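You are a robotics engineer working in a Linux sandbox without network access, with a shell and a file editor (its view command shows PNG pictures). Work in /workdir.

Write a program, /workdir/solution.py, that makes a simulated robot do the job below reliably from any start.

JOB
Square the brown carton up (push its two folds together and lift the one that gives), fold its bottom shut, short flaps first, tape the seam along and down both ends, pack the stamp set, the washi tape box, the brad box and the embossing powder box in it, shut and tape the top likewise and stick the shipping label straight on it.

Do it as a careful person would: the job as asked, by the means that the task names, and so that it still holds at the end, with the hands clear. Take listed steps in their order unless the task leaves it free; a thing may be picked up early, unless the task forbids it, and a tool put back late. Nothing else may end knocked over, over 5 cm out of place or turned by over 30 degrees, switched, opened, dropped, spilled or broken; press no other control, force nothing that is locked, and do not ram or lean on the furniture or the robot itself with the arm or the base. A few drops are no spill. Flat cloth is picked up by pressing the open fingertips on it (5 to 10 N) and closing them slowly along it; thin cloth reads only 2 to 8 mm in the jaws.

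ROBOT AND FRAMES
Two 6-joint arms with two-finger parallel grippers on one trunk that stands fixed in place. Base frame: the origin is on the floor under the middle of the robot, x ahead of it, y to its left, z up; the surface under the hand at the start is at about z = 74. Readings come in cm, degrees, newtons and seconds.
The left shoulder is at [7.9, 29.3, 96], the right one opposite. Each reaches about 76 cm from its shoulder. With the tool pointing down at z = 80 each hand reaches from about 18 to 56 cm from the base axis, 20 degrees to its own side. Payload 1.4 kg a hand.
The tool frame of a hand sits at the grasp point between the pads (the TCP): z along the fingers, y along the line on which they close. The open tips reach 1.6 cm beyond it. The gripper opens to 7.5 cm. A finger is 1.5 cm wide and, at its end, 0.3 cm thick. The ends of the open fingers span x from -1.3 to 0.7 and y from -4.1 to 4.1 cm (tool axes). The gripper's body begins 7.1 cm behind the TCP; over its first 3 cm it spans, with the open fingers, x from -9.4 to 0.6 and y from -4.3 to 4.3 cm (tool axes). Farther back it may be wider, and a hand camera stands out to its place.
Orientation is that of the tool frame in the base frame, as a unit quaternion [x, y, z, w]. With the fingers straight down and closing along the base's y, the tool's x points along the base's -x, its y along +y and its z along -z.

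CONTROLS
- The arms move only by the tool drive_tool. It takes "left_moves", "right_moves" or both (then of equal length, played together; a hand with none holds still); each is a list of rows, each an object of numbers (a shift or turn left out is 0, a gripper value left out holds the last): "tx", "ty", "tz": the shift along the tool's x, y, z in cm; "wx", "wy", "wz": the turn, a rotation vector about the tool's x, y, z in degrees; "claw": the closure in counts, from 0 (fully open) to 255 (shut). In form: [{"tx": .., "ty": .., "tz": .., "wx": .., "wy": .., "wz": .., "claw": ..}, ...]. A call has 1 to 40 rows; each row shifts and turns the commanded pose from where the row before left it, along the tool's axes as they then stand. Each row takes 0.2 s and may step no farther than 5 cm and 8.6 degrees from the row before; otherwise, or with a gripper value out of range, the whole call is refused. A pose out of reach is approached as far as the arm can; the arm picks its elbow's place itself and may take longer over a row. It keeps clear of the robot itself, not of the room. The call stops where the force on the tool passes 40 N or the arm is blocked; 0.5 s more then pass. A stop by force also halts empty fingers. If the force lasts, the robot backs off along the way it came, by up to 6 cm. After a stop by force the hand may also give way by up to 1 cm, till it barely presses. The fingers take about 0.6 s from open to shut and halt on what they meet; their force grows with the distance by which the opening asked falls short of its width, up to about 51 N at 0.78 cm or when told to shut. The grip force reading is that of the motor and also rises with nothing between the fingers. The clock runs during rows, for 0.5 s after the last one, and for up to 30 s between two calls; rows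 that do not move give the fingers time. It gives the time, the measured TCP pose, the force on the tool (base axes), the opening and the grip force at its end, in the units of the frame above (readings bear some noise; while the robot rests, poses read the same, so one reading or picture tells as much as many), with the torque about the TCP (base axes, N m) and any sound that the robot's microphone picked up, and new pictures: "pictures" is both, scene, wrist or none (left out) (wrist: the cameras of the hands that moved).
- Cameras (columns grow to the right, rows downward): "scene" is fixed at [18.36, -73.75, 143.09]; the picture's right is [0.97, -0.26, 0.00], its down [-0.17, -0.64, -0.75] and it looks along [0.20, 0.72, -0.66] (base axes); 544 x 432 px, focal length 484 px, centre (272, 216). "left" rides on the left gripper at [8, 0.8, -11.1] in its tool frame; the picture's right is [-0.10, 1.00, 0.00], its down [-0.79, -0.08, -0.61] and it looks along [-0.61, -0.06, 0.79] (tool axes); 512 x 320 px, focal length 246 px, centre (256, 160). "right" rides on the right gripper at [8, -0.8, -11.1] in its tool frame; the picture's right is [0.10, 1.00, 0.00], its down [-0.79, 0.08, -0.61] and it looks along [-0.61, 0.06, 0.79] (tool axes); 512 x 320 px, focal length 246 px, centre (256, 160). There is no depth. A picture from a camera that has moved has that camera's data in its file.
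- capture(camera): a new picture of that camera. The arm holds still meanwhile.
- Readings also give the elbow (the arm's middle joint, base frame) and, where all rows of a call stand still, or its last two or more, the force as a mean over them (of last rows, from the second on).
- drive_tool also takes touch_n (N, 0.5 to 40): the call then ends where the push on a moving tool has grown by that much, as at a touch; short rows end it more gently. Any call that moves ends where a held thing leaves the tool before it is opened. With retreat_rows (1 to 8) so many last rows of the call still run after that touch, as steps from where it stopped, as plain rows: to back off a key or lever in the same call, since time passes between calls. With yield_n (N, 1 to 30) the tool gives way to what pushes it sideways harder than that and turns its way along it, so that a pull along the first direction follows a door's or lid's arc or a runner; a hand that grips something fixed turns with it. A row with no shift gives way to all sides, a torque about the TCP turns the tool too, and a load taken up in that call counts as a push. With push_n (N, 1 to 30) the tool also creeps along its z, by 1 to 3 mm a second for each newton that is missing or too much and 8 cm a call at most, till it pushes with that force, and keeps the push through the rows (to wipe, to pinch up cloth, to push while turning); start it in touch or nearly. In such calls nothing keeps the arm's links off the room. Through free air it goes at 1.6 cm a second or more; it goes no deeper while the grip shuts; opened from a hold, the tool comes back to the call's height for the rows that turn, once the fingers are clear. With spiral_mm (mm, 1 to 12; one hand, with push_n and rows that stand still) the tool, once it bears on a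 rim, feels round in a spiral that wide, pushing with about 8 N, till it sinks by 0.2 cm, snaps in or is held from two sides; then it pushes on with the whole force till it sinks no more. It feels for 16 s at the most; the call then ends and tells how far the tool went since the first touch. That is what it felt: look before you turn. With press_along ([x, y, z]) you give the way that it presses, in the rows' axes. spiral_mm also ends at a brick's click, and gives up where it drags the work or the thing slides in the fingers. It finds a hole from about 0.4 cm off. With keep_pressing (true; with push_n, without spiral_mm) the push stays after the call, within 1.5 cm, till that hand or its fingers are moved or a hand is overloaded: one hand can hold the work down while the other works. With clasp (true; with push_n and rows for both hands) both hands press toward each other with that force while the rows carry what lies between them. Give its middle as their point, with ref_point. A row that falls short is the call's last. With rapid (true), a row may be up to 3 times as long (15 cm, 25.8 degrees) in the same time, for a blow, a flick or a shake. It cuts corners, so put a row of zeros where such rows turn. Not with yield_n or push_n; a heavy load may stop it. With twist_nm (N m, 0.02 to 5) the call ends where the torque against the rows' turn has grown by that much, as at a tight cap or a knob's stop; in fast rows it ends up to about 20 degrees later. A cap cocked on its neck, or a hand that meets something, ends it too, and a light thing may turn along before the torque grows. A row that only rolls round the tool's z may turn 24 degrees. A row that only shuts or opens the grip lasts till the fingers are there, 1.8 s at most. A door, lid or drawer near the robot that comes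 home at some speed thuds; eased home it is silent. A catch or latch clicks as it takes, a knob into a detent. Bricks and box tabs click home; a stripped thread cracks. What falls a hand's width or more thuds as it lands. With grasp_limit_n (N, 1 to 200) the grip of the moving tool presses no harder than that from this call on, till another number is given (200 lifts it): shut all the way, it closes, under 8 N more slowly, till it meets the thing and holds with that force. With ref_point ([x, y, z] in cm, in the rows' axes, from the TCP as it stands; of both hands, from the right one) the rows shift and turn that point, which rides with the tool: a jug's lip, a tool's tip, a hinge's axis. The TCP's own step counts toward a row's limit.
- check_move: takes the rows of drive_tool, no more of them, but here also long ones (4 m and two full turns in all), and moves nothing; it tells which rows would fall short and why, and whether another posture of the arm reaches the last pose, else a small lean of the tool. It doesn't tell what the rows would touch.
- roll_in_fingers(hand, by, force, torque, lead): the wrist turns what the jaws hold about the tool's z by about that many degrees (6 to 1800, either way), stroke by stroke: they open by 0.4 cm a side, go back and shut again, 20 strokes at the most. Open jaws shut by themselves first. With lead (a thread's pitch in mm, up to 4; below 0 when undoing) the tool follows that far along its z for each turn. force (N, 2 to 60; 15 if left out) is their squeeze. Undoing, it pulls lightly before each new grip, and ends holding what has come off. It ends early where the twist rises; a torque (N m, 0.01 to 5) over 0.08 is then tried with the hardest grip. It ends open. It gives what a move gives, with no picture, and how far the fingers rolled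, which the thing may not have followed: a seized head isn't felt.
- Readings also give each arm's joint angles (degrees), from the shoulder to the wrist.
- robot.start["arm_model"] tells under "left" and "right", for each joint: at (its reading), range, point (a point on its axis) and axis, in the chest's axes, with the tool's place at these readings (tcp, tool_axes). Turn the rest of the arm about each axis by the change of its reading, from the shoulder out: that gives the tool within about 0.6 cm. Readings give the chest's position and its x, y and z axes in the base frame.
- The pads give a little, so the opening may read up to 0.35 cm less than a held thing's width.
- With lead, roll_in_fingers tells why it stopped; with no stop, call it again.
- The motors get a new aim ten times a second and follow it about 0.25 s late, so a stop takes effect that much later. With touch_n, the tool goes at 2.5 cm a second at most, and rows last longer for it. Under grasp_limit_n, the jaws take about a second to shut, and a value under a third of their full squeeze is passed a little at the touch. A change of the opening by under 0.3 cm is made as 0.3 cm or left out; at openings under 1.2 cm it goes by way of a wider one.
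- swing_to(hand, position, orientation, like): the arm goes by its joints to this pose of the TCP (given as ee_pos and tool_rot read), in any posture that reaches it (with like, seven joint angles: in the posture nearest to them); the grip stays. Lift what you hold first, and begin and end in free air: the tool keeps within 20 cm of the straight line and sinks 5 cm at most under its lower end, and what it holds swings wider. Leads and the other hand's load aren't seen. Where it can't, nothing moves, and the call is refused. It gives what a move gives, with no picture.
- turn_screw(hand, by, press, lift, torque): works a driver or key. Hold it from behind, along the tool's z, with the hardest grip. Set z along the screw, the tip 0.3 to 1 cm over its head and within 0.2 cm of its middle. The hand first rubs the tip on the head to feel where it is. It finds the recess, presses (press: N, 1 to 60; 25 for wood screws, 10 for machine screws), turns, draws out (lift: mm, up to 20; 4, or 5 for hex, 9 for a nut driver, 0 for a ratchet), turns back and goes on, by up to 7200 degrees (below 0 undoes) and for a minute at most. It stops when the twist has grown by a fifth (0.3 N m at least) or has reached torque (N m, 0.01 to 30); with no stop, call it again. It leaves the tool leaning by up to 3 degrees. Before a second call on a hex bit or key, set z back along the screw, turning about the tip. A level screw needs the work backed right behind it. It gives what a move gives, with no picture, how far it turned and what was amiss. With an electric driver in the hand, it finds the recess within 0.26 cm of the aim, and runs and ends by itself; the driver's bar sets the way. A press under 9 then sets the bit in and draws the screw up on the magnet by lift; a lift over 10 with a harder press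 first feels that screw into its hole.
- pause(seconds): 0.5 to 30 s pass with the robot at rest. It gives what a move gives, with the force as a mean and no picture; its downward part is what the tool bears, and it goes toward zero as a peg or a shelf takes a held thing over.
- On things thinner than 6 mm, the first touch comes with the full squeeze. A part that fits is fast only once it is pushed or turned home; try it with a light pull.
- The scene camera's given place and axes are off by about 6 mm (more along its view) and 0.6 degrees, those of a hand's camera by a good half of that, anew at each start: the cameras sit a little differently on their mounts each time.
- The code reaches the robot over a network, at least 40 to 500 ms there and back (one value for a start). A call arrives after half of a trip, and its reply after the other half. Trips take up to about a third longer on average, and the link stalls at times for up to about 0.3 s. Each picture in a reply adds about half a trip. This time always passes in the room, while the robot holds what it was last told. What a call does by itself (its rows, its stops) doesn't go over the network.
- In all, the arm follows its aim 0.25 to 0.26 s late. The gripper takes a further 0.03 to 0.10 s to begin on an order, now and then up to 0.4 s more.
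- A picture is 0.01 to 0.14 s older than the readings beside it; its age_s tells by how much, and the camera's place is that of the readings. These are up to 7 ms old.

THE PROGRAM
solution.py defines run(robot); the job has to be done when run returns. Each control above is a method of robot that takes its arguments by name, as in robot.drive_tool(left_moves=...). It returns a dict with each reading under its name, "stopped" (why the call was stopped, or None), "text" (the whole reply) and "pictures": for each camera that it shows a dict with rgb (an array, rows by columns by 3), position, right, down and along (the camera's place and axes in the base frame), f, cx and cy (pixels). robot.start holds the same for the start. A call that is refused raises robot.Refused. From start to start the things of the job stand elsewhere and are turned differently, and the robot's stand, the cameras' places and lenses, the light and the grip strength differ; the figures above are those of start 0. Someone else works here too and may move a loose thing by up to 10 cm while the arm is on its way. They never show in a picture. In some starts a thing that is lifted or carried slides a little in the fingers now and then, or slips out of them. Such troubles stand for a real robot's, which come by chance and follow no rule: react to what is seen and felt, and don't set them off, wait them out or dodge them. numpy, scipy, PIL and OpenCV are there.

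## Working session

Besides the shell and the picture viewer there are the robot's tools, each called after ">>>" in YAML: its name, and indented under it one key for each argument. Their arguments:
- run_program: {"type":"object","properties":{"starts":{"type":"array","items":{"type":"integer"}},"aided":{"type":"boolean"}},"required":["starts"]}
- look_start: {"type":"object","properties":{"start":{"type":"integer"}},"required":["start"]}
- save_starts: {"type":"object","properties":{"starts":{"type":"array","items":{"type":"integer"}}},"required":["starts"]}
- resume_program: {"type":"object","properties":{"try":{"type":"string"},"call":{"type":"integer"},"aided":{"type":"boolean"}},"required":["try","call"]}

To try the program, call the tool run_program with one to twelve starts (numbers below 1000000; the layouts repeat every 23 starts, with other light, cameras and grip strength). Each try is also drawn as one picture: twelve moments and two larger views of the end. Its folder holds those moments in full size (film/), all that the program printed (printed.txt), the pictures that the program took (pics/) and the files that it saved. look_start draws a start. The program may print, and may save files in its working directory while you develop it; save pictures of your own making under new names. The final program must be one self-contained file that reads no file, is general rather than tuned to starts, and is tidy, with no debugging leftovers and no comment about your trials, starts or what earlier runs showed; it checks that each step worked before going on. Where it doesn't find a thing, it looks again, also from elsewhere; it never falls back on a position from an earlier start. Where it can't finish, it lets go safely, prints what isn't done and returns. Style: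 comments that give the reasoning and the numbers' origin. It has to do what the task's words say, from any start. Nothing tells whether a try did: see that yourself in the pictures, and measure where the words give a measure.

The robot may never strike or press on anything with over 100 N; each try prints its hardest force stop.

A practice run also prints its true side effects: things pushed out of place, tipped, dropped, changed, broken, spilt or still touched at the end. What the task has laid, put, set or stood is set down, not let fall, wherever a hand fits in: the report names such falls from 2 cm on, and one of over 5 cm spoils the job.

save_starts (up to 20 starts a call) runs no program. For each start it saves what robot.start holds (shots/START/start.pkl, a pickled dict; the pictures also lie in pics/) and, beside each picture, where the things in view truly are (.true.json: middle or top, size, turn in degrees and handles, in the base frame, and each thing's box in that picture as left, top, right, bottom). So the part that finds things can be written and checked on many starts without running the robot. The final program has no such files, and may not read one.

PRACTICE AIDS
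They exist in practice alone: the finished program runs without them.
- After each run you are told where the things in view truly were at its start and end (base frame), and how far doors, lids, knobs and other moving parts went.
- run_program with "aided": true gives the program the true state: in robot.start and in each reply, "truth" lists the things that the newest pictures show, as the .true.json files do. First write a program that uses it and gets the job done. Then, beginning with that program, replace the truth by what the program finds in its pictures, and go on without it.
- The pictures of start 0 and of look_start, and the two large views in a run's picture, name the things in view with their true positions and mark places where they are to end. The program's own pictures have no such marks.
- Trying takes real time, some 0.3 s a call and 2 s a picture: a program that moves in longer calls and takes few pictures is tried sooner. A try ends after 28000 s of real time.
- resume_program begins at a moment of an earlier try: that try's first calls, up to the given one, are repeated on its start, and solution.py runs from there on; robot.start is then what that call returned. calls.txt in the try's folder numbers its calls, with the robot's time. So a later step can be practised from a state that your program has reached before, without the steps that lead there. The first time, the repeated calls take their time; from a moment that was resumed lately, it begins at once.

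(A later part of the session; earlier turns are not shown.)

```bash
cd /workdir && sed -n 150,527p src/f_carton.py
```

```text
        if carton.shear < 20:
            # Leaning fingers wedge when they slide on the table. So the right ones stand still as a stop, and the
            # left ones bring the carton up to them upright.
            found = {left: missed(left, Z), right: missed(right, Z) + missed(right, along)}
            self.move({left: aim(left, 2, 4, 0, upright, 2.5, found[right] @ along - 1), right: aim(right, 2, 0, 0, 0, 7)}, step=0.4)
            self.note("touch", *[arm.point() - aim(arm, 2).p for arm in self.arms], *found.values())
            found[left] = found[left] + missed(left, along)
            self.move({left: aim(left, 2, 4, 0, 0, 3, up=0.3)}, swing=3)
            found = {arm: found[arm] + missed(arm, Z) + missed(arm, along) for arm in self.arms}
            self.note("touch", *found.values(), norm(left.point() - right.point()))
            for shear, pushes in ((2, (7, 2)), (2, (13, 10)), (2, (force, force)), (12, (force, force))):
                self.move({arm: aim(arm, shear, push, 0, 0, 7) for arm, push in zip(self.arms, pushes)}, step=0.4)
                self.note("lift", *[arm.point() - arm.aim.p for arm in self.arms])
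                if left.point()[2] > left.aim.p[2] + 0.4 or norm(left.point() - right.point()) < 32.3:
                    raise Trouble("a fingertip is not on its fold")
        # The toggle needs less and less force as it opens.
        rising = [(shear, force, 0, 0, 3) for shear, force in ((20, 14), (30, 9), (45, 6), (60, 4), (72, 2))]
        self.move(self.both(aim, *[s for s in rising if s[0] > carton.shear], (88, 2, 2, 12)), step=1.2)
        self.note("up", *[arm.point() - arm.aim.p for arm in self.arms])
        # The creases keep about 0.6 of their greatest bend, and more the longer it lasts.
        self.move(self.both(aim, *[(s, 1.5, 2 + 0.6 * (s - 88), 12) for s in np.linspace(100, 156, 5)]), step=1.2)
        self.note("over", *[arm.point() - arm.aim.p for arm in self.arms])
        self.pause(8)
        self.move(self.both(aim, *[(s, 1, 2 + 0.6 * (s - 100), 12) for s in np.linspace(144, 100, 4)],
                            (92, 0, 0, 12), (84, 0, 0, 12, 0, 1.2)), step=1.2)
        self.carton = carton.sheared(87)
        self.move({arm: arm.aim.moved(carton.R @ V(5, 3 * arm.sign, 0)) for arm in self.arms})

    # ------------------------------------------------------------------ carrying

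    @staticmethod
    def clamp_aim(arm, carton, way, p, yaw, tumble, gap=0.0, force=0.0, down=0.0, twist=0.0, off=0.0):
        """The flat back of the shut fingers on a short wall; their edges, and their ends from 45 degrees on, would slip.

        An open tube shears easily: it opens if the two pushes are set off toward its sharp corners, and its short
        walls follow a twist of the hands.
        """
        lean, pitch = way
        G = Rz(yaw)
        axes = G @ Ry(tumble) @ Rz(-heading(carton.R)) @ carton.R
        R = turn((min(carton.shear - 87, 0) + twist) * axes[:, 2]) @ G @ Ry(min(tumble, WRIST_TURN) - pitch)
        return Aim(p + arm.sign * axes @ V(-off, END + gap, 0), R @ Rx(-arm.sign * lean) @ DOWN,
                   V(0, -0.3 * arm.sign, 1.6), -arm.sign * force * G[:, 1] - down * Z)

    @staticmethod
    def carry_path(start, goal, tumble):
        """The point between the fingertips, the yaw and the tumble on the way.

        To tumble, it is held off its middle toward the end that goes up, so that its weight turns it the right way.
        """
        a, b = heading(start.R), heading(goal.R)
        if not tumble:
            return [(start.p + share * (goal.p - start.p) + up * Z, a + share * (b - a), 0)
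                    for share, up in ((0, 0), (0, 1), (0.33, 1), (0.67, 1), (1, 1), (1, 0.4), (1, 0))]
        first, last = start.p - OFF_MIDDLE * Rz(a)[:, 0], goal.p + OFF_MIDDLE * Z
        corners = (goal.corners() - last) @ Rz(b)
        edge = corners[np.argmin(corners @ Ry(WRIST_TURN - 90)[2])] * (1, 0, 1)
        landing = [(last + Rz(b) @ (edge - Ry(angle - 90) @ edge), b, angle) for angle in (WRIST_TURN, 68, 80, 90)]
        high = TABLE + norm(edge) + 0.8
        # It leaves the table slowly, when the hands have all but turned; else it would swing past upright.
        return [(first, a, 0)] + [
            (V(*(first + share * (landing[0][0] - first))[:2], high - low), a + share * (b - a), turned * WRIST_TURN)
            for share, low, turned in ((0.05, 2.6, 0.35), (0.1, 0.9, 0.9), (0.3, 0, 1), (1, 0, 1))] + landing

    def plan_carry(self, start, goal, tumble):
        path, boxes, ways, ratings = self.carry_path(start, goal, tumble), self.obstacles(self.carton), {}, []
        shape = start.balls()
        shape[:, :3] = (shape[:, :3] - path[0][0]) @ Rz(path[0][1])
        swept = np.vstack([np.c_[p + shape[:, :3] @ (Rz(yaw) @ Ry(min(over + swing, tumble))).T, shape[:, 3]]
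                           for p, yaw, over in path[1:-1] for swing in {0, tumble / 3}])
        ratings.append(4 * clearance(swept, boxes[1:] + STAND))
        pitches = (45, 35, 55, 25, 65) if tumble else (15, 0, 30, 45, -15, 60)
        for arm in self.arms:
            def rate(way):
                aims = [self.clamp_aim(arm, start, way, *key) for key in (path[-1] + (0, 7), path[0] + (2,), path[4], path[-1] + (2,))]
                rating = self.rate(arm, aims + [backed(aims[1], 5), backed(aims[3], 5)], boxes)
                if way[0] < 30:  # so upright a hand may bear on the carton with more than its fingertips
                    return min(rating, 2, self.rate(arm, [self.clamp_aim(arm, start, way, *path[0])], (), start.boxes()))
                return rating

            if min(ratings) < -0.5:
                break
            ways[arm], rating = best(itertools.product((38, 30, 24), pitches), rate, 2.6)
            ratings.append(rating)
        return ways, min(ratings)

    def carry(self, goal, tumble=0, past=2):
        """Clamp the carton between the hands and set it down as the goal, tumbled about its length.

        A tube that ends upright is opened so far past square on the way, since it tends to close again.
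        """
        start = self.carton
        ways, rating = self.plan_carry(start, goal, tumble)
        if rating < -0.5:
            raise NoRoom("no room to take the carton between the hands")
        path, grip = self.carry_path(start, goal, tumble), 4.5 if start.is_tube() else 7
        trued = start.is_tube() and goal.R[2, 2] > 0.9
        twist = trued * (past - min(start.shear - 87, 0))
        off = start.is_tube() * (0.4 + 0.05 * twist)  # 2.5 cm would open it by 30 degrees

        def aim(arm, k, gap, force=0, down=0, back=0):
            share = path[k][2] / 90 if tumble else min(k, 3) / 3
            aim = self.clamp_aim(arm, start, ways[arm], *path[k], gap, force, down, share * twist, off)
            return backed(aim, back) if back else aim

        last = len(path) - 1
        self.begin(aim, (0, 2, 0, 0, 5), (0, 2), (start, goal))
        self.move(self.both(aim, (0, 0), (0, 0, grip)), step=0.6)
        span = norm(self.left.point() - self.right.point())
        self.note("clamp", span, list(ways.values()), *[arm.point() - arm.aim.p for arm in self.arms])
        if abs(span - 2 * END) > 2.5:
            raise Trouble("the hands did not meet the carton's ends")
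        self.move(self.both(aim, *[(k, 0, grip) for k in range(1, 5)]), step=1.2, swing=4)
        self.note("carried")
        with contextlib.suppress(Stopped):  # once the carton stands, a stretched arm that presses on counts as blocked
            self.move(self.both(aim, *[(k, 0, grip, 1) for k in range(5, last + 1)]), step=0.8)
        self.note("carried")
        self.move(self.both(aim, (last, 0), (last, 2.5)), step=0.6)
        self.carton = goal
        if trued:
            goal.shear = 90
        self.move(self.both(aim, (last, 2.5, 0, 0, 5)))

    def nudge(self, goal):
        """Push the carton toward the goal with one fingertip on a wall; False if no hand gets at a wall that would do."""
        carton, boxes, yaw = self.carton, self.obstacles(self.carton), heading(self.carton.R)
        gap, upright = min(0.5, clearance(carton.balls(), boxes[1:]) - 0.2), abs(carton.R[2, 2]) > 0.9
        walls = [(90, END, WIDTH), (-90, END, WIDTH), (0, WIDTH / 2 + CARD, LENGTH), (180, WIDTH / 2 + CARD, LENGTH)] \
            if upright else [(90, END, HEIGHT), (-90, END, HEIGHT)]
        pushes = [(Rz(yaw + angle), V(-half, share * length, -1), far)
                  for angle, half, length in walls for share in (0, 0.33, -0.33) for far in (6, 3.5)]

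        def outcome(push):
            """It slides and turns as if its whole weight stood 9 cm from its middle."""
            G, (_, lever, _), far = push
            shift = far / (1 + (lever / 9)**2)
            return carton.placed(carton.p + shift * G[:, 0], yaw - math.degrees(shift * lever / 9**2))

        def cost(place):
            return norm((place.p - goal.p)[:2]) + abs(wrap(heading(place.R) - heading(goal.R))) / 5

        def aims(push, way):
            (G, point, far), (lean, swing, roll) = push, way
            touch = Aim(carton.p + G @ point, G @ Rz(swing) @ Ry(-lean) @ Rz(roll) @ DOWN)
            return [backed(touch.moved(-2.5 * G[:, 0]), 5)] + [touch.moved(by * G[:, 0]) for by in (-2.5, 0, far)]

        def rate(option):
            arm, push, way = option
            path = aims(push, way)
            return min(self.rate(arm, path[:3], boxes, carton.boxes()), self.rate(arm, path[3:], boxes))

        def helps(place):
            return cost(place) < cost(carton) - 1 and place.p[0] > self.near_edge + 7 and clearance(place.balls(), boxes[1:]) > gap

        pushes = sorted((push for push in pushes if helps(outcome(push))), key=lambda push: cost(outcome(push)))
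        ways = list(itertools.product((35, 55, 15, 70), (0, 40, -40, 75, -75), (90, -90, 0)))
        option, rating = best(((arm, push, way) for push in pushes for way in ways for arm in self.arms), rate, 1.5)
        self.note("nudge", option and (option[0].side, heading(option[1][0]), option[1][1:], option[2], outcome(option[1])), rating)
        if rating < 0:
            return False
        arm, push, way = option
        hover, near, _, end = aims(push, way)
        self.park(self.other(arm))
        self.go({arm: hover}, {arm: 0})
        self.check_carton()
        self.watched, self.carton = [], outcome(push)
        self.move({arm: near})
        self.move({arm: [end, near, hover]}, step=0.7)
        return True

    def bring(self, rate, yaws, near, enough=1):
        """Have the carton at a place that rates well for what comes next."""
        for _ in range(5):
            self.know_carton()
            here = rate(self.carton)
            if here > enough:
                return

            def worth(goal):
                rating = rate(goal)
                return min(rating, 2 * self.plan_carry(self.carton, goal, 0)[1] + 1) if rating > max(here, 0) else rating

            goals = list(itertools.islice(self.places(self.carton, yaws, near), 250))
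            goal, rating = best(goals if self.plan_carry(self.carton, self.carton, 0)[1] > -0.5 else [], worth, 2)
            self.note("bring", here, goal, rating)
            if rating >= max(here + 0.5, 0):
                self.carry(goal)
            elif here > -0.3 or not goals or not self.nudge(goals[0]):
                break
        self.know_carton()
        if rate(self.carton) < -0.3:
            raise NoRoom("no place for the carton where the hands have room")

    def plan_tumble(self, carton, tries):
        """It may land 3 cm farther out than it is aimed, and a box there would prop it up."""
        boxes = self.obstacles(self.carton)[1 + len(self.fixtures):]
        goals = self.places(carton.moved(O, carton.R @ Ry(90)), (round(heading(carton.R)), -5), carton.p)
        goals = (goal for goal in goals if clearance(goal.balls() + (3, 0, 0, 0), boxes) > 0)
        return best(itertools.islice(goals, tries), lambda goal: self.plan_carry(carton, goal, 90)[1], 2)

    def upend(self):
        """Quarter turns about its length, the upper side away from the robot, till the end in hand is up."""
        for _ in range(6):
            self.know_carton()
            if self.carton.R[2, 2] > 0.9:
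                return
            if self.carton.is_tube():
                self.square_up(70)  # lying, it sags under its own weight
            self.bring(lambda carton: self.plan_tumble(carton, 2)[1], (-5, -15, 5), V(40, -14))
            self.carry(self.plan_tumble(self.carton, 12)[0] or self.carton, 90)
        raise Trouble("the carton does not stand on its end")

    # --------------------------------------------------------------------- flaps

    @staticmethod
    def flap_aim(arm, carton, way, angle, lever, force=0.0, gap=0.0):
        """A fingertip on the outer face of a flap that stands at this angle, so far from its crease.

        The left hand has the left short flap or the far long one, the right hand the opposite one.
        """
        short, offset, R = way
        out = arm.sign * (Y if short else X)
        crease = out * (LENGTH if short else WIDTH) / 2 + offset * (X if short else Y) + (HEIGHT / 2 - 0.4 * short) * Z
        normal, reach = cos(angle) * out + sin(angle) * Z, cos(angle) * Z - sin(angle) * out
        return Aim(carton.p + carton.R @ (crease + lever * reach + (0.5 + gap) * normal), carton.R @ R @ DOWN,
                   TIP if short else V(0.4, 0, 1.6), -force * carton.R @ (normal + 0.14 * cos(angle) * reach))

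    def plan_pair(self, carton, options, keys, walls=()):
        ways, ratings = {}, []
        boxes = self.obstacles(self.carton) + [carton.boxes()[k] for k in walls]
        for arm in self.arms:
            ways[arm], rating = best(options[arm], lambda way: self.rate(
                arm, [self.flap_aim(arm, carton, way, *key) for key in keys], boxes), 2.6)
            ratings.append(rating)
        gap = self.apart({arm: self.flap_aim(arm, carton, ways[arm], 90, 4.8) for arm in self.arms})
        return ways, min(*ratings, 2 * (gap - 1))

    def plan_shorts(self, carton, spread=0):
        """The backs of the fingers push, since their edges slip; 2.8 cm off the middle the hand fits between the long flaps.

        A tube tends to close between the pushes, so there they are set off a little toward its sharp corners.
        """
        off = 0.35 * carton.is_tube()
        options = {arm: [(True, -2.8 - arm.sign * off, Ry(-pitch) @ Rx(-arm.sign * lean)) for lean in leans for pitch in (10, 22, 34)]
                   for arm, leans in zip(self.arms, ((40, 50, 60), (30, 20, 12)))}
        return self.plan_pair(carton, options, ((-spread, 6.2, 0, 5), (-spread, 6, 3), (45, 5.3, 4), (95, 4.8, 4)), (4, 6))

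    def plan_longs(self, carton):
        """The hands lean apart, but push at the same place along the seam, or the carton would spin."""
        turns = {self.left: [(out, along, roll) for along in (40, 52, 62) for out, roll in ((15, 90), (8, 50), (0, 0))],
                 self.right: [(15, along, roll) for roll in (90, 75, 60) for along in (40, 32, 50)]}

        def plan(y):
            options = {arm: [(False, y, Rx(-arm.sign * along) @ Ry(arm.sign * out) @ Rz(-arm.sign * roll))
                             for out, along, roll in turns[arm]] for arm in self.arms}
            return self.plan_pair(carton, options, ((0, 6.2, 0, 5), (0, 6, 5), (45, 5.3, 6), (90, 4.8, 7)))

        return best(map(plan, (0, 3, 5.5)), lambda plan: plan[1], 2.2)[0]

    def fold_pair(self, plan):
        """Fold two opposite flaps by turns: one push alone slides the carton, and of two equal ones only one gives.

        So one fingertip pushes near its flap's edge, while the other bears against its own near the crease.
        """
        carton, (ways, rating) = self.carton, plan
        short = ways[self.left][0]
        if rating < -0.5:
            raise Trouble("the flaps are out of reach")
        self.note("ways", [rotvec(way[2]) for way in ways.values()], ways[self.left][1], rating)
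        # A short crease gives at about 12 N cm, a long one at 25; a tip with force to spare would run off the edge.
        high, low, force, full = (5.1, 3, 2.3, 3.5) if short else (5.9, 3.3, 5, 5)
        across, rests = carton.R[:, int(short)], dict(zip(self.arms, np.minimum(carton.flaps[0, short::2], 40)))

        def aim(arm, *key):
            return self.flap_aim(arm, carton, ways[arm], *key)

        def rested(arm, lever, gap):
            return aim(arm, rests[arm], lever, 0, gap)

        def loaded(arm, share):
            """Where the flap stands once it bears so much of the load that it was last bent with."""
            return rests[arm] + 4 + share * max(0, rests[arm] * (1 / KEPT - 1))

        def reached(arm):
            """The flap's angle by the fingertip on it, and how far that is from the crease."""
            p = arm.point() - aim(arm, 0, 0, 0, -0.5).p
            if math.hypot(p @ across, p[2]) > FLAP + 0.1:
                raise Trouble("a fingertip slid off its flap")
            self.note("pair", arm.side, math.degrees(math.atan2(-arm.sign * p @ across, p[2])) + 5, math.hypot(p @ across, p[2]), carton, carton.R.T @ (arm.point() - arm.aim.p))
            # The tip stands off the card's middle by 0.5 cm, which is 5 degrees at this lever.
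            return math.degrees(math.atan2(-arm.sign * p @ across, p[2])) + 5, math.hypot(p @ across, p[2])

        outcomes = [carton.folded(int(short), *pair) for pair in itertools.product((15, 50), repeat=2)]
        self.begin(rested, (high, 5), (high, 1.5), outcomes + [outcomes[0].skewed(74)] * int(carton.is_tube()))
        for arm, goal in ((self.right, 34), (self.left, 52), (self.right, 66), (self.left, 68)):
            stop, push, angle = self.other(arm), force, loaded(arm, 1)
            held = loaded(stop, 0.67)
            post = aim(stop, held, low, 1)

            def brace(angle, push):
                return post.moved(O, post.push * np.clip(push * cos(angle) / cos(held), 1.5, 1.4 * full))

            self.move({arm: [rested(arm, high, 0.5), rested(arm, high, 0), aim(arm, angle, high, 0.7 * push)],
                       stop: [rested(stop, low, 0.5), rested(stop, low, 0), brace(angle, 0.7 * push)]}, step=0.8)
            origin, (angle, lever), higher = carton.p - stop.point() @ across * across, reached(arm), 0
            while angle < goal:
                # Led along its stiff length, a finger slides down the flap and loses its lever; so it is sent higher.
                higher = np.clip(higher + 0.7 * (high - angle / 120 - lever), 0, FLAP - 0.7 - high)
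                self.move({arm: aim(arm, min(92, angle + 12), high - angle / 120 + higher, push), stop: brace(angle + 6, push)}, step=0.7)
                carton.p = origin + stop.point() @ across * across  # if it slides, the bracing tip goes with it
                before, (angle, lever) = angle, reached(arm)
                if push == 2 * full and angle < before + 2:
                    raise Trouble("the flaps jam")
                push = min(push + 0.7 * (angle < before + 5), 2 * full)
            rests[arm] = KEPT * angle
            self.move({arm: rested(arm, high - 0.4, 0.5), stop: rested(stop, low, 0.5)}, step=0.8)
        # From here on the pushes point down enough for the table to hold the carton.
        self.move(self.both(rested, (5.1, 0.5)), step=0.8)
        self.move(self.both(aim, (60, 5.1, 0.5 * full), (75, 5.1, full)), step=0.7)
        for push in full * V(1.3, 1.6, 2):
            self.move(self.both(aim, (90, 5.1, push)), step=0.7)
            self.note("flat")
            if min(reached(arm)[0] for arm in self.arms) > 84:
                break
        if min(reached(arm)[0] for arm in self.arms) < 72:
            raise Trouble("the flaps do not lie down")
        self.pause(1 if short else 8)
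        self.move(self.both(aim, (90, 4.8, 3), (70, 5, 2), (45, 5, 0, 1), (25, 6.2, 0, 4)), step=1)
        carton.flaps[0, short::2] = 54

    @staticmethod
    def deep_aim(arm, carton, inward, up, out=0.0, down=0.0):
        """A fingertip so far in from a short wall and above the rim, with room to go down inside.

        The left hand, which has far to reach, leans over the wall with the straight edge of its fingers.
        The right one stands upright across the carton; only high up can it lean, and there it must.
        """
        G, high = carton.R, np.clip((up + 1) / 6, 0, 1.5)
        if arm.sign > 0:
            x, R = -1.2, Rx(-np.clip(45 + 5 * up, 24, 45)) @ Rz(-90)
        else:
            x, R = -2.8, Ry(-22 * high) @ Rx(2 + 10 * high)
        return Aim(carton.p + G @ V(x, arm.sign * (LENGTH / 2 - inward), HEIGHT / 2 + up), G @ R @ DOWN,
                   V(0.2, 0, 1.6), G @ V(0, arm.sign * out, -down))

    def rate_deep(self, carton):
        return min(self.rate(arm, [self.deep_aim(arm, carton, *key) for key in ((3, 9), (4, 4), (4, 0.5), (2.4, -4.5))],
                             self.obstacles(self.carton)) for arm in self.arms)

    def bend_shorts(self, most, force):
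        """A crease keeps about 0.6 of its greatest bend, so the short flaps are pushed far down inside."""
        carton = self.carton

        def aim(arm, *key):
            return self.deep_aim(arm, carton, *key)

        lever = 5.4
        deepest = (lever * sin(most) - 0.5 * cos(most), lever * cos(most) + 0.5 * sin(most) - 0.4,
                   -force * cos(most), force * sin(most))
        self.begin(aim, (3, 9), (4, 4.5), [carton.folded(1, 60, 60)])
        self.move(self.both(aim, (4.5, 2.5, 0, 1), (4.5, 0.5, 0, 2), (4, -1.5, 0, 3), deepest), step=1)
        self.note("shorts", *[carton.R.T @ (arm.point() - arm.aim.p) for arm in self.arms])
        self.move(self.both(aim, (4, 0.5), (4, -1.5, 0, 2), deepest), step=1)
        self.pause(20)  # held bent, card creeps and keeps a little more
        self.move(self.both(aim, (3.5, -1), (4, 4), (3, 9)), step=1.5)
        carton.flaps[0, 1::2], carton.shear = 88, 90

    def spread_shorts(self):
        """The hand with its camera is longer than the carton, so the short flaps have to lean out."""
        carton, ways = self.carton, self.plan_shorts(self.carton, 40)[0]

        def aim(arm, angle, lever, force=0, gap=0):
            return self.flap_aim(arm, carton, ways[arm], angle, lever, -force, -1 - gap)

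        self.begin(aim, (0, 11, 0, 2), (0, 8.5, 0, 2), [carton.folded(1, 0, 0)])
        self.move(self.both(aim, (0, 5.5, 0, 2), (0, 5.5), *[(-angle, 5.5, 3) for angle in (10, 30, 50, 65)]), step=1)
        self.move(self.both(aim, (-35, 5.5), (-10, 8), (0, 11)), step=1.5)
        carton.flaps[0, 1::2] = -26
```

```bash
cd /workdir && cat src/g_tape.py
```

```text
# ---------------------------------------------------------------------- taping

# The gun's handle is taken with the camera over the roll: only so can the wrist turn it nose down.
GRIP, HOLD, HANDLE_WIDTH = V(-5.8, -1.7, -0.4), Ry(-20) @ np.diag([1.0, -1.0, -1.0]), 2.1
GUN_WEIGHT, GUN_MIDDLE = 4.5, V(2.5, 0, 0)
GUN_BALLS = np.array([(*p, 2.8) for p in ring(ROLL, 2.3)[::3]] + [(x, -1.8, 0, 1.7) for x in range(-14, -2, 3)]
                     + [(*p, z, 1.3) for p in (ROLLER[:2], (12.5, -2.8), (10.5, -3.5)) for z in (-1.6, 0, 1.6)])
NOSE_DOWN = frame(-X, -Z)  # the gun's axes in the carton's
# The roller's way: y, z over the rim, the gun's lean, and the push along y and downward. The roller's radius
# is 1.2. On the far wall the gun has to lean by over 50 degrees, or its blade meets the rim and cuts.
WALL, TOP, TAIL, NEAR_LEAN, FAR_LEAN = END + 1.2, CARD + 1.5, 5.6, 20, -55
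OWN_TAIL = 3.2  # lower down the roller may be on the other strip's tail, and a snap there means no gap
FIRST_HALF = [(-7, 15), (-3.5, 5)]
SECOND_HALF = [(0, -5), (3, -15), (6, -33), (9.5, FAR_LEAN)]
CUT = [(WALL + 1.5, -5.3, -45), (WALL + 4, -4, -33), (WALL + 3, 5, -22)]
STICK, PRESS = 6, 15  # N: tape takes from about 4 on; the left hand keeps the carton from sliding away under that
BAND = np.linspace(V(10.3, -2, 0.1), V(13.1, -5.9, 0.1), 8)  # the middle of the tape between the roll and the roller
TAPE_WIDTH = 4.8
LEANS = (0, 12, 25)  # degrees off upright at which the handle can be taken, with the lower fingertip clear of the table
CREEP = V(0, -0.8, -1.3)  # cm and degrees by which the gun creeps on its rim as it is tipped up and laid down again


class TapeWork(CartonWork):
    def __init__(self, robot):
        super().__init__(robot)
        self.gun_home = self.gun_rest = None
        self.hold = HOLD  # the tool's axes in the gun's frame
        self.steer = 0.0  # how far beside the seam the roller is sent, so that it runs on it
        self.strips, self.strip_laid = 0, False

    def gun_point(self, point, p, G, push=O):
        """The aim that brings this point of the held gun to p, with the gun's axes G."""
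        return Aim(p, G @ self.hold, (point - GRIP) @ self.hold, push)

    def held_gun(self):
        """Its load and its shape in the tool's axes."""
        return (GUN_WEIGHT, (GUN_MIDDLE - GRIP) @ self.hold), np.c_[(GUN_BALLS[:, :3] - GRIP) @ self.hold, GUN_BALLS[:, 3]]

    def bear_gun(self):
        self.right.load, self.right.cargo = self.held_gun()

    # ------------------------------------------------------- the gun on the table

    def slide_aim(self, place, way, share=0.0):
        """The fingers on the handle. Leaning outward, they reach 8 cm farther; they straighten up along the slide."""
        back, pitch, lean = way[0], way[1], way[2] * (1 - share)
        p, G = self.gun.on_table(place)
        return Aim(p + G @ V(-back, *GRIP[1:]) + 1.9 * sin(lean) * Z, G @ Rx(-lean) @ Ry(-pitch) @ DOWN, O)

    def plan_slide(self, start, goal, leans=(0,)):
        def rate(way):
            aims = [self.slide_aim(start, way), self.slide_aim(goal, way, 1)]
            aims += [backed(aim, 10) for aim in aims]
            return self.rate(self.right, aims, self.obstacles(self.gun)[1:], (), 5) - way[2] / 14

        return best([(back, pitch, lean) for lean in leans for back in (7.5, 10, 12.5) for pitch in (0, 15, -10, 30)], rate, 3)

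    def slide_gun(self, goal):
        arm, start = self.right, self.gun.place()
        way, rating = self.plan_slide(start, goal, LEANS)
        self.note("slide", way, rating)
        if rating < -0.5:
            raise Trouble("the tape gun is out of reach")
        width = HANDLE_WIDTH + 2.3 * sin(way[2])  # leaning jaws hold it by its edges
        self.seize(arm, self.gun, lambda place: self.slide_aim(place, way), 5.5, width)
        self.move({arm: [self.slide_aim(start + share * (goal - start), way, share) for share in (0.33, 0.67, 1)]}, 1, 3)
        self.settle(arm, within=0.6)
        self.gun.p, self.gun.R = self.gun.on_table(goal)
        self.let_go(arm, 5)
        self.watch(self.gun, arm)

    def lift_aims(self, place, tip):
        """The gun would sag in the jaws if lifted flat, so it is first tipped up on the rim of its roll.

        The rim is drawn back meanwhile, or the roll would swing over by its own width and push the carton.
        """
        p, G = self.gun.on_table(place)
        rim = ROLL + V(0, 4.9, -2.8)
        aims = [self.gun_point(rim, p + G @ (rim - 6.5 * sin(angle) * Y), G @ Rx(-angle)) for angle in (0, tip)]
        return aims + [aims[1].moved(9 * Z)]

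    def plan_lift(self, place):
        def rate(tip):
            aims = self.lift_aims(place, tip)
            boxes = self.obstacles(self.gun)[1:]
            with as_if_holding(self.right, self.held_gun()[0], NOTHING):
                rating = self.rate(self.right, aims[1:], boxes, (), 5)
            return min(rating, self.rate(self.right, [aims[0], backed(aims[0], 10)], boxes, (), 5)) * min(1, tip / 60)**2

        return best((60, 52, 45), rate, 2.6)  # tipped by more than 64 degrees, it would not fall back flat if it slipped

    def stage_gun(self):
        """Slide it aside, out of the carton's way, and turn it till the wrist can take it."""
        self.watch(self.gun, self.right)
        start = self.gun.place()
        if self.gun_home is None:
            self.gun_home = start
        roll = self.gun.on_table(self.gun_home)[0] + Rz(self.gun_home[2]) @ ROLL
        boxes, model = self.obstacles(self.gun)[1:] + STAND, make_things()["tape gun"]

        def rate(place):
            model.p, model.R = model.on_table(place)
            balls = np.c_[model.p + GUN_BALLS[:, :3] @ model.R.T, GUN_BALLS[:, 3]]
            stretch = norm((model.p - shoulder(-1))[:2]) - 48  # farther out the arm sags by over 6 cm under the gun
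            rating = min(self.plan_lift(place)[1] - max(stretch, 0) / 5, 1 + clearance(balls, boxes))
            return min(rating, self.plan_slide(start, place, LEANS)[1], self.plan_slide(self.gun_home, place)[1]) \
                if rating > 0 else rating

        # The table is only known to reach as far as the handle lay, 6 cm beyond the roll's middle.
        options = sorted(itertools.product(range(0, -17, -4), (-6, -3, 0, 3), range(10, 71, 5)),
                         key=lambda o: -o[0] / 2 + 2 * o[1] + o[2] / 5)
        places = [V(*(roll + V(dx, dy, 0) - Rz(self.gun_home[2] + a) @ ROLL)[:2], self.gun_home[2] + a)
                  for dx, dy, a in options if roll[0] + dx > self.near_edge + 3]
        goal, rating = best(places, rate, 2.6)
        self.note("stage", start, goal, rating)
        if rating < 0:
            raise Trouble("no place from which to take the tape gun")
        self.slide_gun(goal)

    def restore_gun(self):
        for _ in range(3):
            self.watch(self.gun, self.right)
            off = self.gun.place() - self.gun_home
            if norm(off[:2]) < 2 and abs(wrap(off[2])) < 10:
                return
            self.slide_gun(self.gun.place() - V(*off[:2], wrap(off[2])))
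        raise Trouble("the tape gun is not back in its place")

    def take_gun(self):
        arm = self.right
        self.watch(self.gun, arm)
        if self.plan_lift(self.gun.place())[1] < 0.5:
            self.stage_gun()
        tip = self.plan_lift(self.gun.place())[0]
        self.seize(arm, self.gun, lambda place: self.lift_aims(place, tip)[0], 5.5, HANDLE_WIDTH)
        _, tipped, up = self.lift_aims(self.gun.place(), tip)
        self.move({arm: tipped}, swing=4)
        self.bear_gun()
        self.gun_rest, self.gun.p = self.gun.place() - CREEP, None
        self.put_back, arm.release = self.lay_gun_down, None
        self.move({arm: [up.moved(FROM_ABOVE), up]}, step=0.9)

    def lay_gun_down(self):
        arm = self.right
        flat, tipped, up = self.lift_aims(self.gun_rest, self.plan_lift(self.gun_rest)[0])
        if arm.width > HANDLE_WIDTH / 2:
            self.go({arm: up}, pace=0.7)
            self.move({arm: tipped}, step=1)
            arm.load = None
            self.move({arm: flat}, swing=4)
        self.gun.p, self.gun.R = self.gun.on_table(self.gun_rest)
        self.hold = HOLD
        self.let_go(arm, 5.5)

    # -------------------------------------------------------- the gun in the hand

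    def measure_gun(self, views):
        """The gun turns in the jaws at times, and the roller has to keep within 1.4 cm of the seam.

        The band of tape is found in the same pictures as the carton, so the camera's own error cancels.
        """
        p, R = self.right.pose()
        across, angles = np.arange(-3.9, 4, 0.2), np.arange(-25, 25, 0.25)
        inside = np.abs(across) < TAPE_WIDTH / 2
        points = p + np.array([(BAND[:, None] + across[:, None] * Z - GRIP) @ (R @ HOLD.T @ Ry(a)).T for a in angles])
        scores = sum(view.shows("tape", points).mean(1) @ np.where(inside, 1, -1.5) for view in views) / inside.sum()
        if scores.max() < 0.4:
            raise Trouble("cannot see how the tape gun sits in the hand")
        angle = angles[scores > 0.85 * scores.max()].mean()
        self.hold = Ry(-angle) @ HOLD
        self.bear_gun()
        self.note("gun", angle, scores.max(), len(views))
        if abs(angle) > 12:
            raise Trouble("the tape gun has turned in the jaws")

    def gun_aim(self, carton, y, z, lean, along=0.0, down=0.0):
        G = carton.R
        return self.gun_point(ROLLER, carton.p + G @ V(0, y, HEIGHT / 2 + z), G @ Rx(lean) @ NOSE_DOWN, G @ V(0, along, -down))

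    @staticmethod
    def press_aim(carton, way, up=0.0, force=0.0):
        """The left fingertips on the top, at x and y, the hand swung, laid over and rolled so far."""
        x, y, swing, lean, roll = way
        return Aim(carton.p + carton.R @ V(x, y, HEIGHT / 2 + CARD + up),
                   carton.R @ Rz(-swing) @ Rx(-lean) @ Rz(-roll) @ DOWN,
                   V(0.6, 0, 1.6) if roll > 45 else V(-0.3, 0.3, 1.6), -force * Z)

    def plan_taping(self, carton):
        """The left hand first holds both flaps ahead of the gun, then the far one beside the gun's way."""
        shut = carton.folded(0, 90, 90)
        boxes, left, right = self.obstacles(self.carton, self.gun), self.left, self.right
        top = [(y, TOP, lean, 1, STICK) for y, lean in FIRST_HALF[-1:] + SECOND_HALF[1::2]]
        keys = [(-WALL - 2.5, -TAIL, NEAR_LEAN), (-WALL, -TAIL, NEAR_LEAN, STICK), *top, (WALL, -2, FAR_LEAN, -STICK),
                (WALL, -TAIL, FAR_LEAN, -STICK), *CUT[1:]]
        near, far = ([self.gun_aim(shut, *key) for key in part] for part in (keys[:3], keys[2:]))
        with as_if_holding(right, *self.held_gun()):
            ratings = [self.rate(right, near + far[1:], boxes, (), HANDLE_WIDTH)]
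            if ratings[0] < -0.5:
                return None, ratings[0]

            def rate(way, guns, width, force):
                aims = [self.press_aim(shut, way, *key) for key in ((0,), (0, force), (6.5 if width else 3,))]
                rating = self.rate(left, aims, boxes, shut.boxes(), width)
                widths = {left: width / 2, right: HANDLE_WIDTH}
                return min(rating, *(2 * self.apart({left: aims[1], right: gun}, widths) - 1 for gun in guns)) \
                    if rating > 0 else rating

            ahead = best([(0, 6, 0, lean, 90) for lean in (40, 48, 32, 56)], lambda way: rate(way, near, 7, PRESS), 2.5)
            # Held nearer to its corner, the carton would swing round under the roller's push on the far wall.
            beside = best([(5.6, y, swing, lean, roll) for y in (6, 4) for lean in (77, 68, 55) for roll in (90, 15)
                           for swing in (40, 50, 60, 30, 20)], lambda way: rate(way, far, 0, PRESS), 2)
        return (ahead[0], beside[0]), min(*ratings, ahead[1], 2 * beside[1])

    def roll(self, *keys, step=0.5):
        """Move the roller through these keys; gives the y and z that it has got to."""
        carton, aside = self.carton, (-0.7, 0, 0, 0.7)[self.strips % 4]  # a third and fourth strip try beside the first
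        aims = [self.gun_aim(carton, *key) for key in keys]
        self.move({self.right: [aim.moved((self.steer + aside) * carton.R[:, 0], aim.push) for aim in aims]}, step=step, swing=3)
        x, y, z = carton.R.T @ (self.right.point() - carton.p) - HEIGHT / 2 * Z
        self.steer = np.clip(self.steer - 0.6 * (x - aside), -1, 1)
        self.note("roll", keys[-1], V(x, y, z))
        return y, z

    def roll_along(self, keys, y, z):
        """Along the top, from the height that the roller has been found at, so that it presses as much as told."""
        for goal, lean in keys:
            if goal > y:
                y, z = self.roll((goal, min(z, TOP + 0.5), lean, 1, STICK))
                if y < goal - 2 or z < 0.3 and y < 8:
                    raise Trouble("the roller does not run along the top")
        return z

    def roll_up(self):
        """Up the near wall. The arm is soft, so the wall is felt for and the roller pressed down only past the rim."""
        wall = self.roll((-WALL, -TAIL, NEAR_LEAN), (-WALL, -TAIL, NEAR_LEAN, 4))[0]
        if abs(wall + WALL) > 2.5:
            raise Trouble("the roller missed the carton's end")
        for force in STICK + V(0, 2):
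            self.roll((wall, -TAIL, NEAR_LEAN, force), (wall, -OWN_TAIL, NEAR_LEAN, force, -1))
            if "rip" in self.heard:
                break
        else:
            raise Trouble("the tape does not take")
        self.heard = []
        self.roll((wall, -1, NEAR_LEAN, force, -1), (wall, -0.5, NEAR_LEAN, 4, -1))
        y = wall
        for height in np.arange(0.2, 4, 0.6):
            y, z = self.roll((max(wall, y - 1.2), height, NEAR_LEAN, 3, -0.5))
            if y > wall + 2.4 and z > 0.8:  # its axle is a whole radius past the rim
                return self.roll_along(FIRST_HALF, *self.roll((y, TOP, NEAR_LEAN, 0.5, STICK)))
        raise Trouble("the roller does not get over the rim")

    def roll_down(self, top):
        """Over the far rim till the roller drops, and only well below it hard against the wall, or it would jump back up."""
        top = self.roll_along(SECOND_HALF[:-1], -END, top)
        wall, z = self.roll((SECOND_HALF[-1][0], top, FAR_LEAN, 1, STICK))
        for ahead in np.arange(10, 15, 0.7):
            if z < top - 0.9:
                break
            wall, z = self.roll((ahead, top, FAR_LEAN, 0.5, 3), step=0.3)
        else:
            raise Trouble("the roller does not find the far rim")
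        before = len(self.heard)
        for down in np.arange(2.5, 7, 0.6):
            wall, z = self.roll((wall, min(z, top - down), FAR_LEAN, -1.5, 0.5), step=0.3)
            if z < top - 2.6:
                break
        else:
            raise Trouble("the roller does not get down the far end")
        self.roll((wall, min(z, -1.5), FAR_LEAN, -STICK, 1), (wall, min(z, -OWN_TAIL), FAR_LEAN, -STICK, 1), step=0.3)
        whole = "snap" not in self.heard and "rip" in self.heard[before:] and self.heard.count("rip") >= 8
        self.note("heard", self.heard)
        self.roll((wall, -TAIL, FAR_LEAN, -STICK, 1), step=0.3)
        return whole

    def lay_strip(self):
        """Up the near end, along the seam, down the far end. Tape rips as it comes off the roll, and snaps at a gap."""
        left, right = self.arms
        waiting = [self.gun_aim(self.carton, -WALL - gap, z, NEAR_LEAN) for z in (1, -2, -5) for gap in (6, 4.5)]
        self.go({right: best(waiting, lambda aim: self.rate(right, [aim], self.obstacles(), (), HANDLE_WIDTH), 2.5)[0]}, pace=0.7)
        points = np.vstack([self.carton.corners()[::3], np.tile(right.point(), (12, 1))])
        views = sum((self.peer(left, points, 30, 46, unit(self.carton.R @ V(0, -slant, -1)), 0.2) for slant in (0.2, 0.7)), [])
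        self.measure_gun(self.watch_carton(left, views=views))
        carton = self.carton
        ways, rating = self.plan_taping(carton)
        if rating < -0.5:
            raise Trouble("no room for the tape gun")
        ahead, beside = ways

        def press(way, *keys):
            self.move({left: [self.press_aim(carton, way, *key) for key in keys]}, step=0.8)
            self.note("press", carton.R.T @ (left.point() - left.aim.p))

        def hold(way, width, *keys):
            """A stretched arm gives so far that the robot takes it for blocked; then less force has to do."""
            for force in (PRESS, 10, 8, 6.5):
                with contextlib.suppress(Stopped):
                    press(way, *keys, (0, force))
                    if left.point()[2] > left.aim.p[2] + 1.8:
                        raise Trouble("the long flaps do not lie down")
                    return self.grip({left: width})
                keys = ()
            raise Trouble("the left hand cannot hold the carton down")

        self.go({left: self.press_aim(carton, ahead, 8)}, {left: 7})
        self.check_carton()
        self.watched, self.doubts = [], [carton.folded(0, 54, 54), carton.folded(0, 90, 90)]
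        hold(ahead, 3.5, (6.5,), (3, 3), (0, 9))
        carton.flaps[0, ::2], self.heard, self.steer = 90, [], 0
        self.strips += 1
        self.move({right: [self.gun_aim(carton, -WALL - gap, -TAIL, NEAR_LEAN) for gap in (4, 2.5)]})
        self.settle(right)
        top = self.roll_up()
        press(ahead, (0,), (4,))
        self.go({left: self.press_aim(carton, beside, 3)}, {left: 0})
        hold(beside, 0, (0,))
        whole = self.roll_down(top)
        try:
            self.roll(*CUT)
        finally:
            self.strip_laid = whole and "snap" in self.heard
        press(beside, (0,), (3,))
        self.park(left)
        if not self.strip_laid:
            raise Trouble("the tape did not stick all the way")

    def bare_spots(self, views, path, normal):
        """How many points of a line on the carton are no redder than the card beside it in any picture that has them.

        Seen at a slant, the tape still raises red against green by 7 %; bare card differs by 2 %.
        """
        carton, most = self.carton, np.full(len(path), np.nan)
        for view in views:
            points = carton.p + (path[:, None] + np.outer((-4.2, -3.6, -1.2, -0.6, 0.6, 1.2, 3.6, 4.2), X)) @ carton.R.T
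            pixels = view.project(points)
            if unit(view.eye[0] - points.mean((0, 1))) @ carton.R @ normal > 0.3:
                red = np.log(cv2.GaussianBlur(view.rgb, (0, 0), 0.8)[view.index(pixels)] + 4.0) @ V(1, -1, 0)
                redder = red[:, 2:6].mean(1) - np.maximum(red[:, :2].mean(1), red[:, 6:].mean(1))
                most = np.fmax(most, np.where(view.sees(pixels).all(1), redder, np.nan))
        self.note("bare", normal, 100 * most)
        return (most < 0.04).sum()

    def check_tape(self):
        """Look at the seam and at both ends."""
        carton = self.carton
        ends = {arm: V(0, arm.sign * END, HEIGHT / 2) - np.outer((1, 2, 3, 4), Z) for arm in self.arms}
        views = sum((self.peer(arm, carton.p + ends[arm] @ carton.R.T, 22, 44, unit(carton.R @ V(0, -arm.sign, -1)), 0.3)
                     for arm in self.arms), [])
        views += self.watch_carton(*self.arms)
        bare = self.bare_spots(views, V(0, 0, HEIGHT / 2 + CARD) + np.outer(np.arange(-9, 10), Y), Z)
        if bare + sum(self.bare_spots(views, ends[arm], arm.sign * Y) for arm in self.arms) > 1:
            self.strip_laid = False
            raise Trouble("there is a gap in the tape")

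    def tape(self):
        if not self.strip_laid:
            self.bring(lambda carton: self.plan_taping(carton)[1], (35, 28, 42, 20), V(43, -18))
            self.take_gun()
            self.lay_strip()
            self.lay_gun_down()
        self.check_tape()
        self.strips, self.strip_laid = 0, False
```

```bash
cd /workdir && cat src/i_job.py; cat tools/final.py; sed -n 1,200p tools/world.py
```

```text
# --------------------------------------------------------------------- the job


class Job(PackWork):
    def rate_flaps(self, carton):
        rating = self.rate_deep(carton)
        for plan in [self.plan_shorts] * int(carton.flaps[0, 1::2].min() < 35) + [self.plan_longs]:
            rating = min(rating, plan(carton)[1]) if rating > 0 else rating
        return rating

    def measure_flaps(self):
        """The angles of the upper flaps: the long ones, and the short ones unless those hide them."""
        views, flaps = self.know_carton(), self.carton.flaps[0]
        for k in (0, 2, 1, 3):
            if k % 2 == 0 or flaps[::2].max() < 30:
                flaps[k] = flap_angle(self.carton, views, k)
        self.note("flaps", flaps)
        return flaps[::2], flaps[1::2]

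    def shut_shorts(self, deepest):
        """Unless the short flaps rest at 83 degrees or more, the long ones jam on them."""
        self.bring(self.rate_flaps, (15, 25, 5), V(41, -14))
        if self.measure_flaps()[1].min() < 35:
            for past in (4, 7, 10):  # from 9 degrees off square on, a fingertip slides along its flap and the tube gives way
                if self.carton.is_tube() and self.carton.shear < 86.5:
                    with contextlib.suppress(NoRoom):
                        self.carry(self.carton.skewed(self.carton.shear), past=past)
                    self.bring(self.rate_flaps, (15, 25, 5), V(41, -14))
            self.fold_pair(self.plan_shorts(self.carton))
            if self.measure_flaps()[1].min() < 30:
                raise Trouble("a short flap has not been folded")
        for force in (4, 6, 8):  # a flap that catches on a box's corner has to shove it aside
            self.bring(self.rate_deep, (15, 25, 5), V(41, -14), -0.3)
            self.bend_shorts(deepest, force)
            shorts = self.measure_flaps()[1]
            if shorts.min() > 85:
                break
        if shorts.min() < 72:
            raise Trouble("a short flap springs back too far")

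    def shut(self, deepest):
        """Fold the upper end's flaps, the short ones first."""
        longs = self.measure_flaps()[0]
        if longs.min() > 40:
            return
        if longs.max() < 30:
            self.shut_shorts(deepest)
        self.bring(lambda carton: self.plan_longs(carton)[1], (15, 25, 5), V(41, -14), 0)
        self.fold_pair(self.plan_longs(self.carton))
        if self.measure_flaps()[0].min() < 30:
            raise Trouble("a long flap has not been folded")

    def turn_over(self):
        """Name the other end the one in hand; upend() then brings it up."""
        self.carton.R = self.carton.R @ Ry(180)
        self.carton.flaps = self.carton.flaps[::-1, [2, 1, 0, 3]]

    def open_wide(self):
        self.bring(lambda carton: min(self.rate_packing(carton), self.plan_shorts(carton, 40)[1]), (15, 5, 25), V(40, -20))
        self.spread_shorts()
        if self.measure_flaps()[1].max() > -12:
            raise Trouble("the short flaps do not stay spread")

    def retry(self, step, times=10):
        """Run a step, which begins by seeing how things stand, again if it goes wrong."""
        last = None
        for attempt in range(times):
            try:
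                if last:
                    self.recover()
                if isinstance(last, NoRoom):
                    self.make_room()
                return step()
            except Exception as trouble:
                if attempt == times - 1:
                    raise
                print("Trying again:", trouble)
                last = trouble

    def steps(self):
        # At the top the short flaps cannot be bent as deep: the boxes lie under them.
        return [("find the things", self.survey),
                ("lay the tape gun ready", self.stage_gun),
                ("square the carton", self.square_up),
                ("stand it bottom up", self.upend),
                ("fold the bottom shut", functools.partial(self.shut, 155)),
                ("tape the bottom", self.tape),
                ("take the top in hand", self.turn_over),
                ("stand it top up", self.upend),
                ("spread the top flaps", self.open_wide),
                *[("pack the " + name, functools.partial(self.pack, self.things[name])) for name in GOODS],
                ("slide the boxes together", self.close_up),
                ("fold the top shut", functools.partial(self.shut, 142)),
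                ("tape the top", self.tape),
                ("stick the label on", self.stick_label),
                ("put the tape gun back", self.restore_gun),  # last, since its roll may nudge the carton
                ("draw the hands back", self.recover)]


def run(robot):
    job = Job(robot)
    steps = job.steps()
    for k, (_, step) in enumerate(steps):
        try:
            job.retry(step)
        except Exception as error:  # whatever it was, nothing may be left hanging in a hand
            print("Giving up:", error)
            print("Not done:", "; ".join(name for name, _ in steps[k:-1]))
            with contextlib.suppress(Trouble, robot.Refused):
                job.retry(job.recover, 3)
            return
    print("The carton is packed, taped and labelled.")
# final.py : builds the final-form solution.py (no notes, no dev code)
import ast,glob,sys
s=''.join(open(f).read() for f in sorted(glob.glob('/workdir/src/[a-z]_*.py')))
lines=s.split('\n'); kill=set()
for n in ast.walk(ast.parse(s)):
    if isinstance(n,ast.Expr) and isinstance(n.value,ast.Call) and isinstance(n.value.func,ast.Attribute) and n.value.func.attr=='note':
        kill|=set(range(n.lineno-1,n.end_lineno))
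    if isinstance(n,ast.FunctionDef) and n.name=='note':
        kill|=set(range(n.lineno-1,n.end_lineno+1))
out='\n'.join(l for k,l in enumerate(lines) if k not in kill)
tree=ast.parse(out); assert '.note(' not in out
# unused locals and names
for f in ast.walk(tree):
    if isinstance(f,ast.FunctionDef):
        st={n.id for n in ast.walk(f) if isinstance(n,ast.Name) and isinstance(n.ctx,ast.Store)}|{a.arg for a in f.args.args}
        ld={n.id for n in ast.walk(f) if isinstance(n,ast.Name) and isinstance(n.ctx,ast.Load)}
        u=st-ld-{'_','self'}
        if u: print('unused in',f.name,u)
used={n.id for n in ast.walk(tree) if isinstance(n,ast.Name) and isinstance(n.ctx,ast.Load)}|{n.attr for n in ast.walk(tree) if isinstance(n,ast.Attribute) and isinstance(n.ctx,ast.Load)}
defs={n.name for n in ast.walk(tree) if isinstance(n,(ast.FunctionDef,ast.ClassDef))}|{n.id for t in tree.body if isinstance(t,ast.Assign) for n in ast.walk(t) if isinstance(n,ast.Name) and isinstance(n.ctx,ast.Store)}|{n.attr for n in ast.walk(tree) if isinstance(n,ast.Attribute) and isinstance(n.ctx,ast.Store)}
print('never used:',defs-used-{'run','__init__'})
print('lines',out.count('\n'),'longest',sorted((len(l),k+1) for k,l in enumerate(out.split('\n')))[-8:], 'over120', sum(len(l)>120 for l in out.split('\n')), 'over130', sum(len(l)>130 for l in out.split('\n')))
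open('/workdir/solution.py','w').write(out)
# planning-only dry run over layouts: world.py 0-22 [from_step] [-v]
exec(open('/workdir/tools/lib.py').read())
import sys
LAY=json.load(open('/workdir/tools/layouts.json')); VERB='-v' in sys.argv
def fmt(a):
    if isinstance(a,Carton): return 'C(%.0f,%.0f,%.0f)'%(*a.p[:2],heading(a.R))
    if isinstance(a,Thing): return a.name[:5]
    if isinstance(a,(float,np.floating)): return '%.1f'%a
    if isinstance(a,np.ndarray): return str(np.round(a,1).tolist())
    if isinstance(a,(tuple,list)): return '('+' '.join(map(fmt,a))+')'
    return str(a)
SHOW=os.environ.get('SHOW','bring').split(',')
class Rb:
    Refused=Trouble
    def pause(s,**k): pass
class FV:
    def shows(s,*a): return V(1)
def print(*a,**k):
    if a and a[0]=='Trying again:': B.out.append('AGAIN %s'%a[1])
    else: __import__('builtins').print(*a,**k)
class Dry(Job):
    def note(s,*a):
        if a[0] in SHOW or VERB: s.out.append(' '.join(map(fmt,a)))
    def survey(s):
        L=s.L
        for k,x in L['things'].items(): t=s.things[k]; t.p,t.R=t.on_table(V(*x))
        if s.label.R[0,0]<0: s.label.R=s.label.R@Rz(180)
        s.gun.p,s.gun.R=s.gun.on_table(V(37.4+L['dx'],-46.9+L['dy'],10))
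        s.carton=Carton(O,Ry(-90),2).placed(L['flat'][:2],L['flat'][2]); s.fixtures=[]
        s.near_edge=16+L['dx']
        s.fixtures=[Box(V(L['leaf'],-18.4+L['dy'],TABLE)+share*V(14.6,0,26.5)+10*X,np.eye(3),(21,43,3.4)) for share in np.linspace(.06,.95,8)]
        s.park(*s.arms,claws=dict.fromkeys(s.arms,0))
    def look(s,*c): s.pics+=len(c); return []
    def watch(s,t,arm): s.peer(arm,t.p[None],24,38)
    def watch_carton(s,*arms,views=()):
        if not views:
            for a in arms: s.peer(a,s.carton.corners(),30,48)
        s.watched=[1]; s.doubts=[]; return []
    def pause(s,t): pass
    def measure_flaps(s): s.know_carton(); return s.carton.flaps[0,::2],s.carton.flaps[0,1::2]
    def in_carton(s,t): return True
    def top_inside(s,t,v):
        s.gaps=getattr(s,'gaps',0)+1; return np.tile(V(0,6.2 if s.gaps%2 else 3,0),(50,1))
    def land(s,aims,steps=6): s.move(aims); return dict.fromkeys(aims,0)
    def bare_spots(s,*a): return 0
    def look(s,*c): s.pics+=len(c); return [FV()] if traceback.extract_stack()[-2].name in ('peel_label','close_up') else []
    def roll(s,*keys,step=.5):
        y,z=Job.roll(s,*keys,step=step); s.heard.append('snap' if keys[-1]==CUT[-1] else 'rip')
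        if keys[-1][2]==NEAR_LEAN and z>.5 and y<-11: return y+2.6,1.6
        if y>10.5 and z>1: return 11.6,0
        return y,z
    def find_label(s,pose,spread):
        p,R=pose(O); n=s.pics; s.peer(s.right, p + s.label.parts[0][1] @ R.T, 22, 38, unit(-R[:, 2] - Z), 0.3)
        if s.pics==n: s.out.append('NO LABEL VIEW')
        return O
    def check_carton(s): s.pics+=3
    def confirm(s,t,a): s.expect=HANDLE_WIDTH if t is s.gun else 0 if t is s.label else t.solids[0][1][1]
    def measure_gun(s,v): pass
    def drag(s,g): s.out.append('drag '+fmt(g)); Job.drag(s,g)
    def play(s,poses,claws=None,**k):
        s.calls+=1; s.rows+=len(next(iter(poses.values())))
        for arm,P in poses.items():
            m=min(min((q-Q_LOW).min(),(Q_HIGH-q).min(),8*sp) for q,sp in (inverse(arm.sign,*x) for x in P))
            if m<1.05: s.out.append('!!margin %s %.1f %s'%(arm.side,m,'.'.join(f.name for f in traceback.extract_stack()[-5:-2])))
            arm.q=arm.joints(arm.aim)[0]; arm.reading=arm.q.copy()
            if claws and arm in claws:
                arm.width=claws[arm] or s.expect*(traceback.extract_stack()[-3].name=='seize')
        r=s.room({a:a.q for a in poses},s.fixtures)
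        if r<0.3: s.out.append('!!room %.1f %s'%(r,'.'.join(f.name for f in traceback.extract_stack()[-5:-2])))
def mk(n):
    global B
    r=Rb(); r.start=pickle.load(open(f'/workdir/shots/{n}/start.pkl','rb')); b=Dry(r); b.L=LAY[str(n)]; b.out=[]; b.calls=b.rows=b.pics=b.expect=0; B=b
    return b
def empty():
    b=mk(13); b.survey(); b.fixtures=[]; b.carton=None
    for t in b.things.values(): t.p=None
    return b
def grid(f,yaws,xs=range(50,29,-2),ys=range(-2,-31,-2)):
    print('   '+'  '.join(('yaw %d'%a).ljust(len(ys)) for a in yaws),' y',ys[0],'..',ys[-1])
    for x in xs:
        print(x,'  '.join(''.join('.' if r<0 else str(int(r)) for r in (f(x,y,a) for y in ys)) for a in yaws))
def go(n):
    b=mk(n)
    t0=time.time(); ok=True
    for name,(_,step) in zip(MARKS,b.steps()):
        t=time.time()
        try: b.retry(step,3)
        except Trouble as e: b.out.append('FAIL %s: %s %s'%(name,e,[f.name for f in traceback.extract_tb(e.__traceback__)[1:]])); ok=False; break
        except Exception: b.out.append(traceback.format_exc()[-260:]); ok=False; break
        if time.time()-t>8: b.out.append('%s %.0fs'%(name,time.time()-t))
        if name==STOP: break
    return '%d %s %.0fs calls %d rows %d pics %d | '%(n,'ok' if ok else 'BAD',time.time()-t0,b.calls,b.rows,b.pics)+' | '.join(dict.fromkeys(b.out))
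STOP=([a for a in sys.argv[2:] if a[0]!='-']+[None])[0]
if __name__=='__main__':
    from multiprocessing import Pool
    ns=list(range(23)) if sys.argv[1]=='all' else list(map(int,sys.argv[1].split(',')))
    with Pool(2) as p:
        for o in p.imap(go,ns): print(o,flush=True)
```

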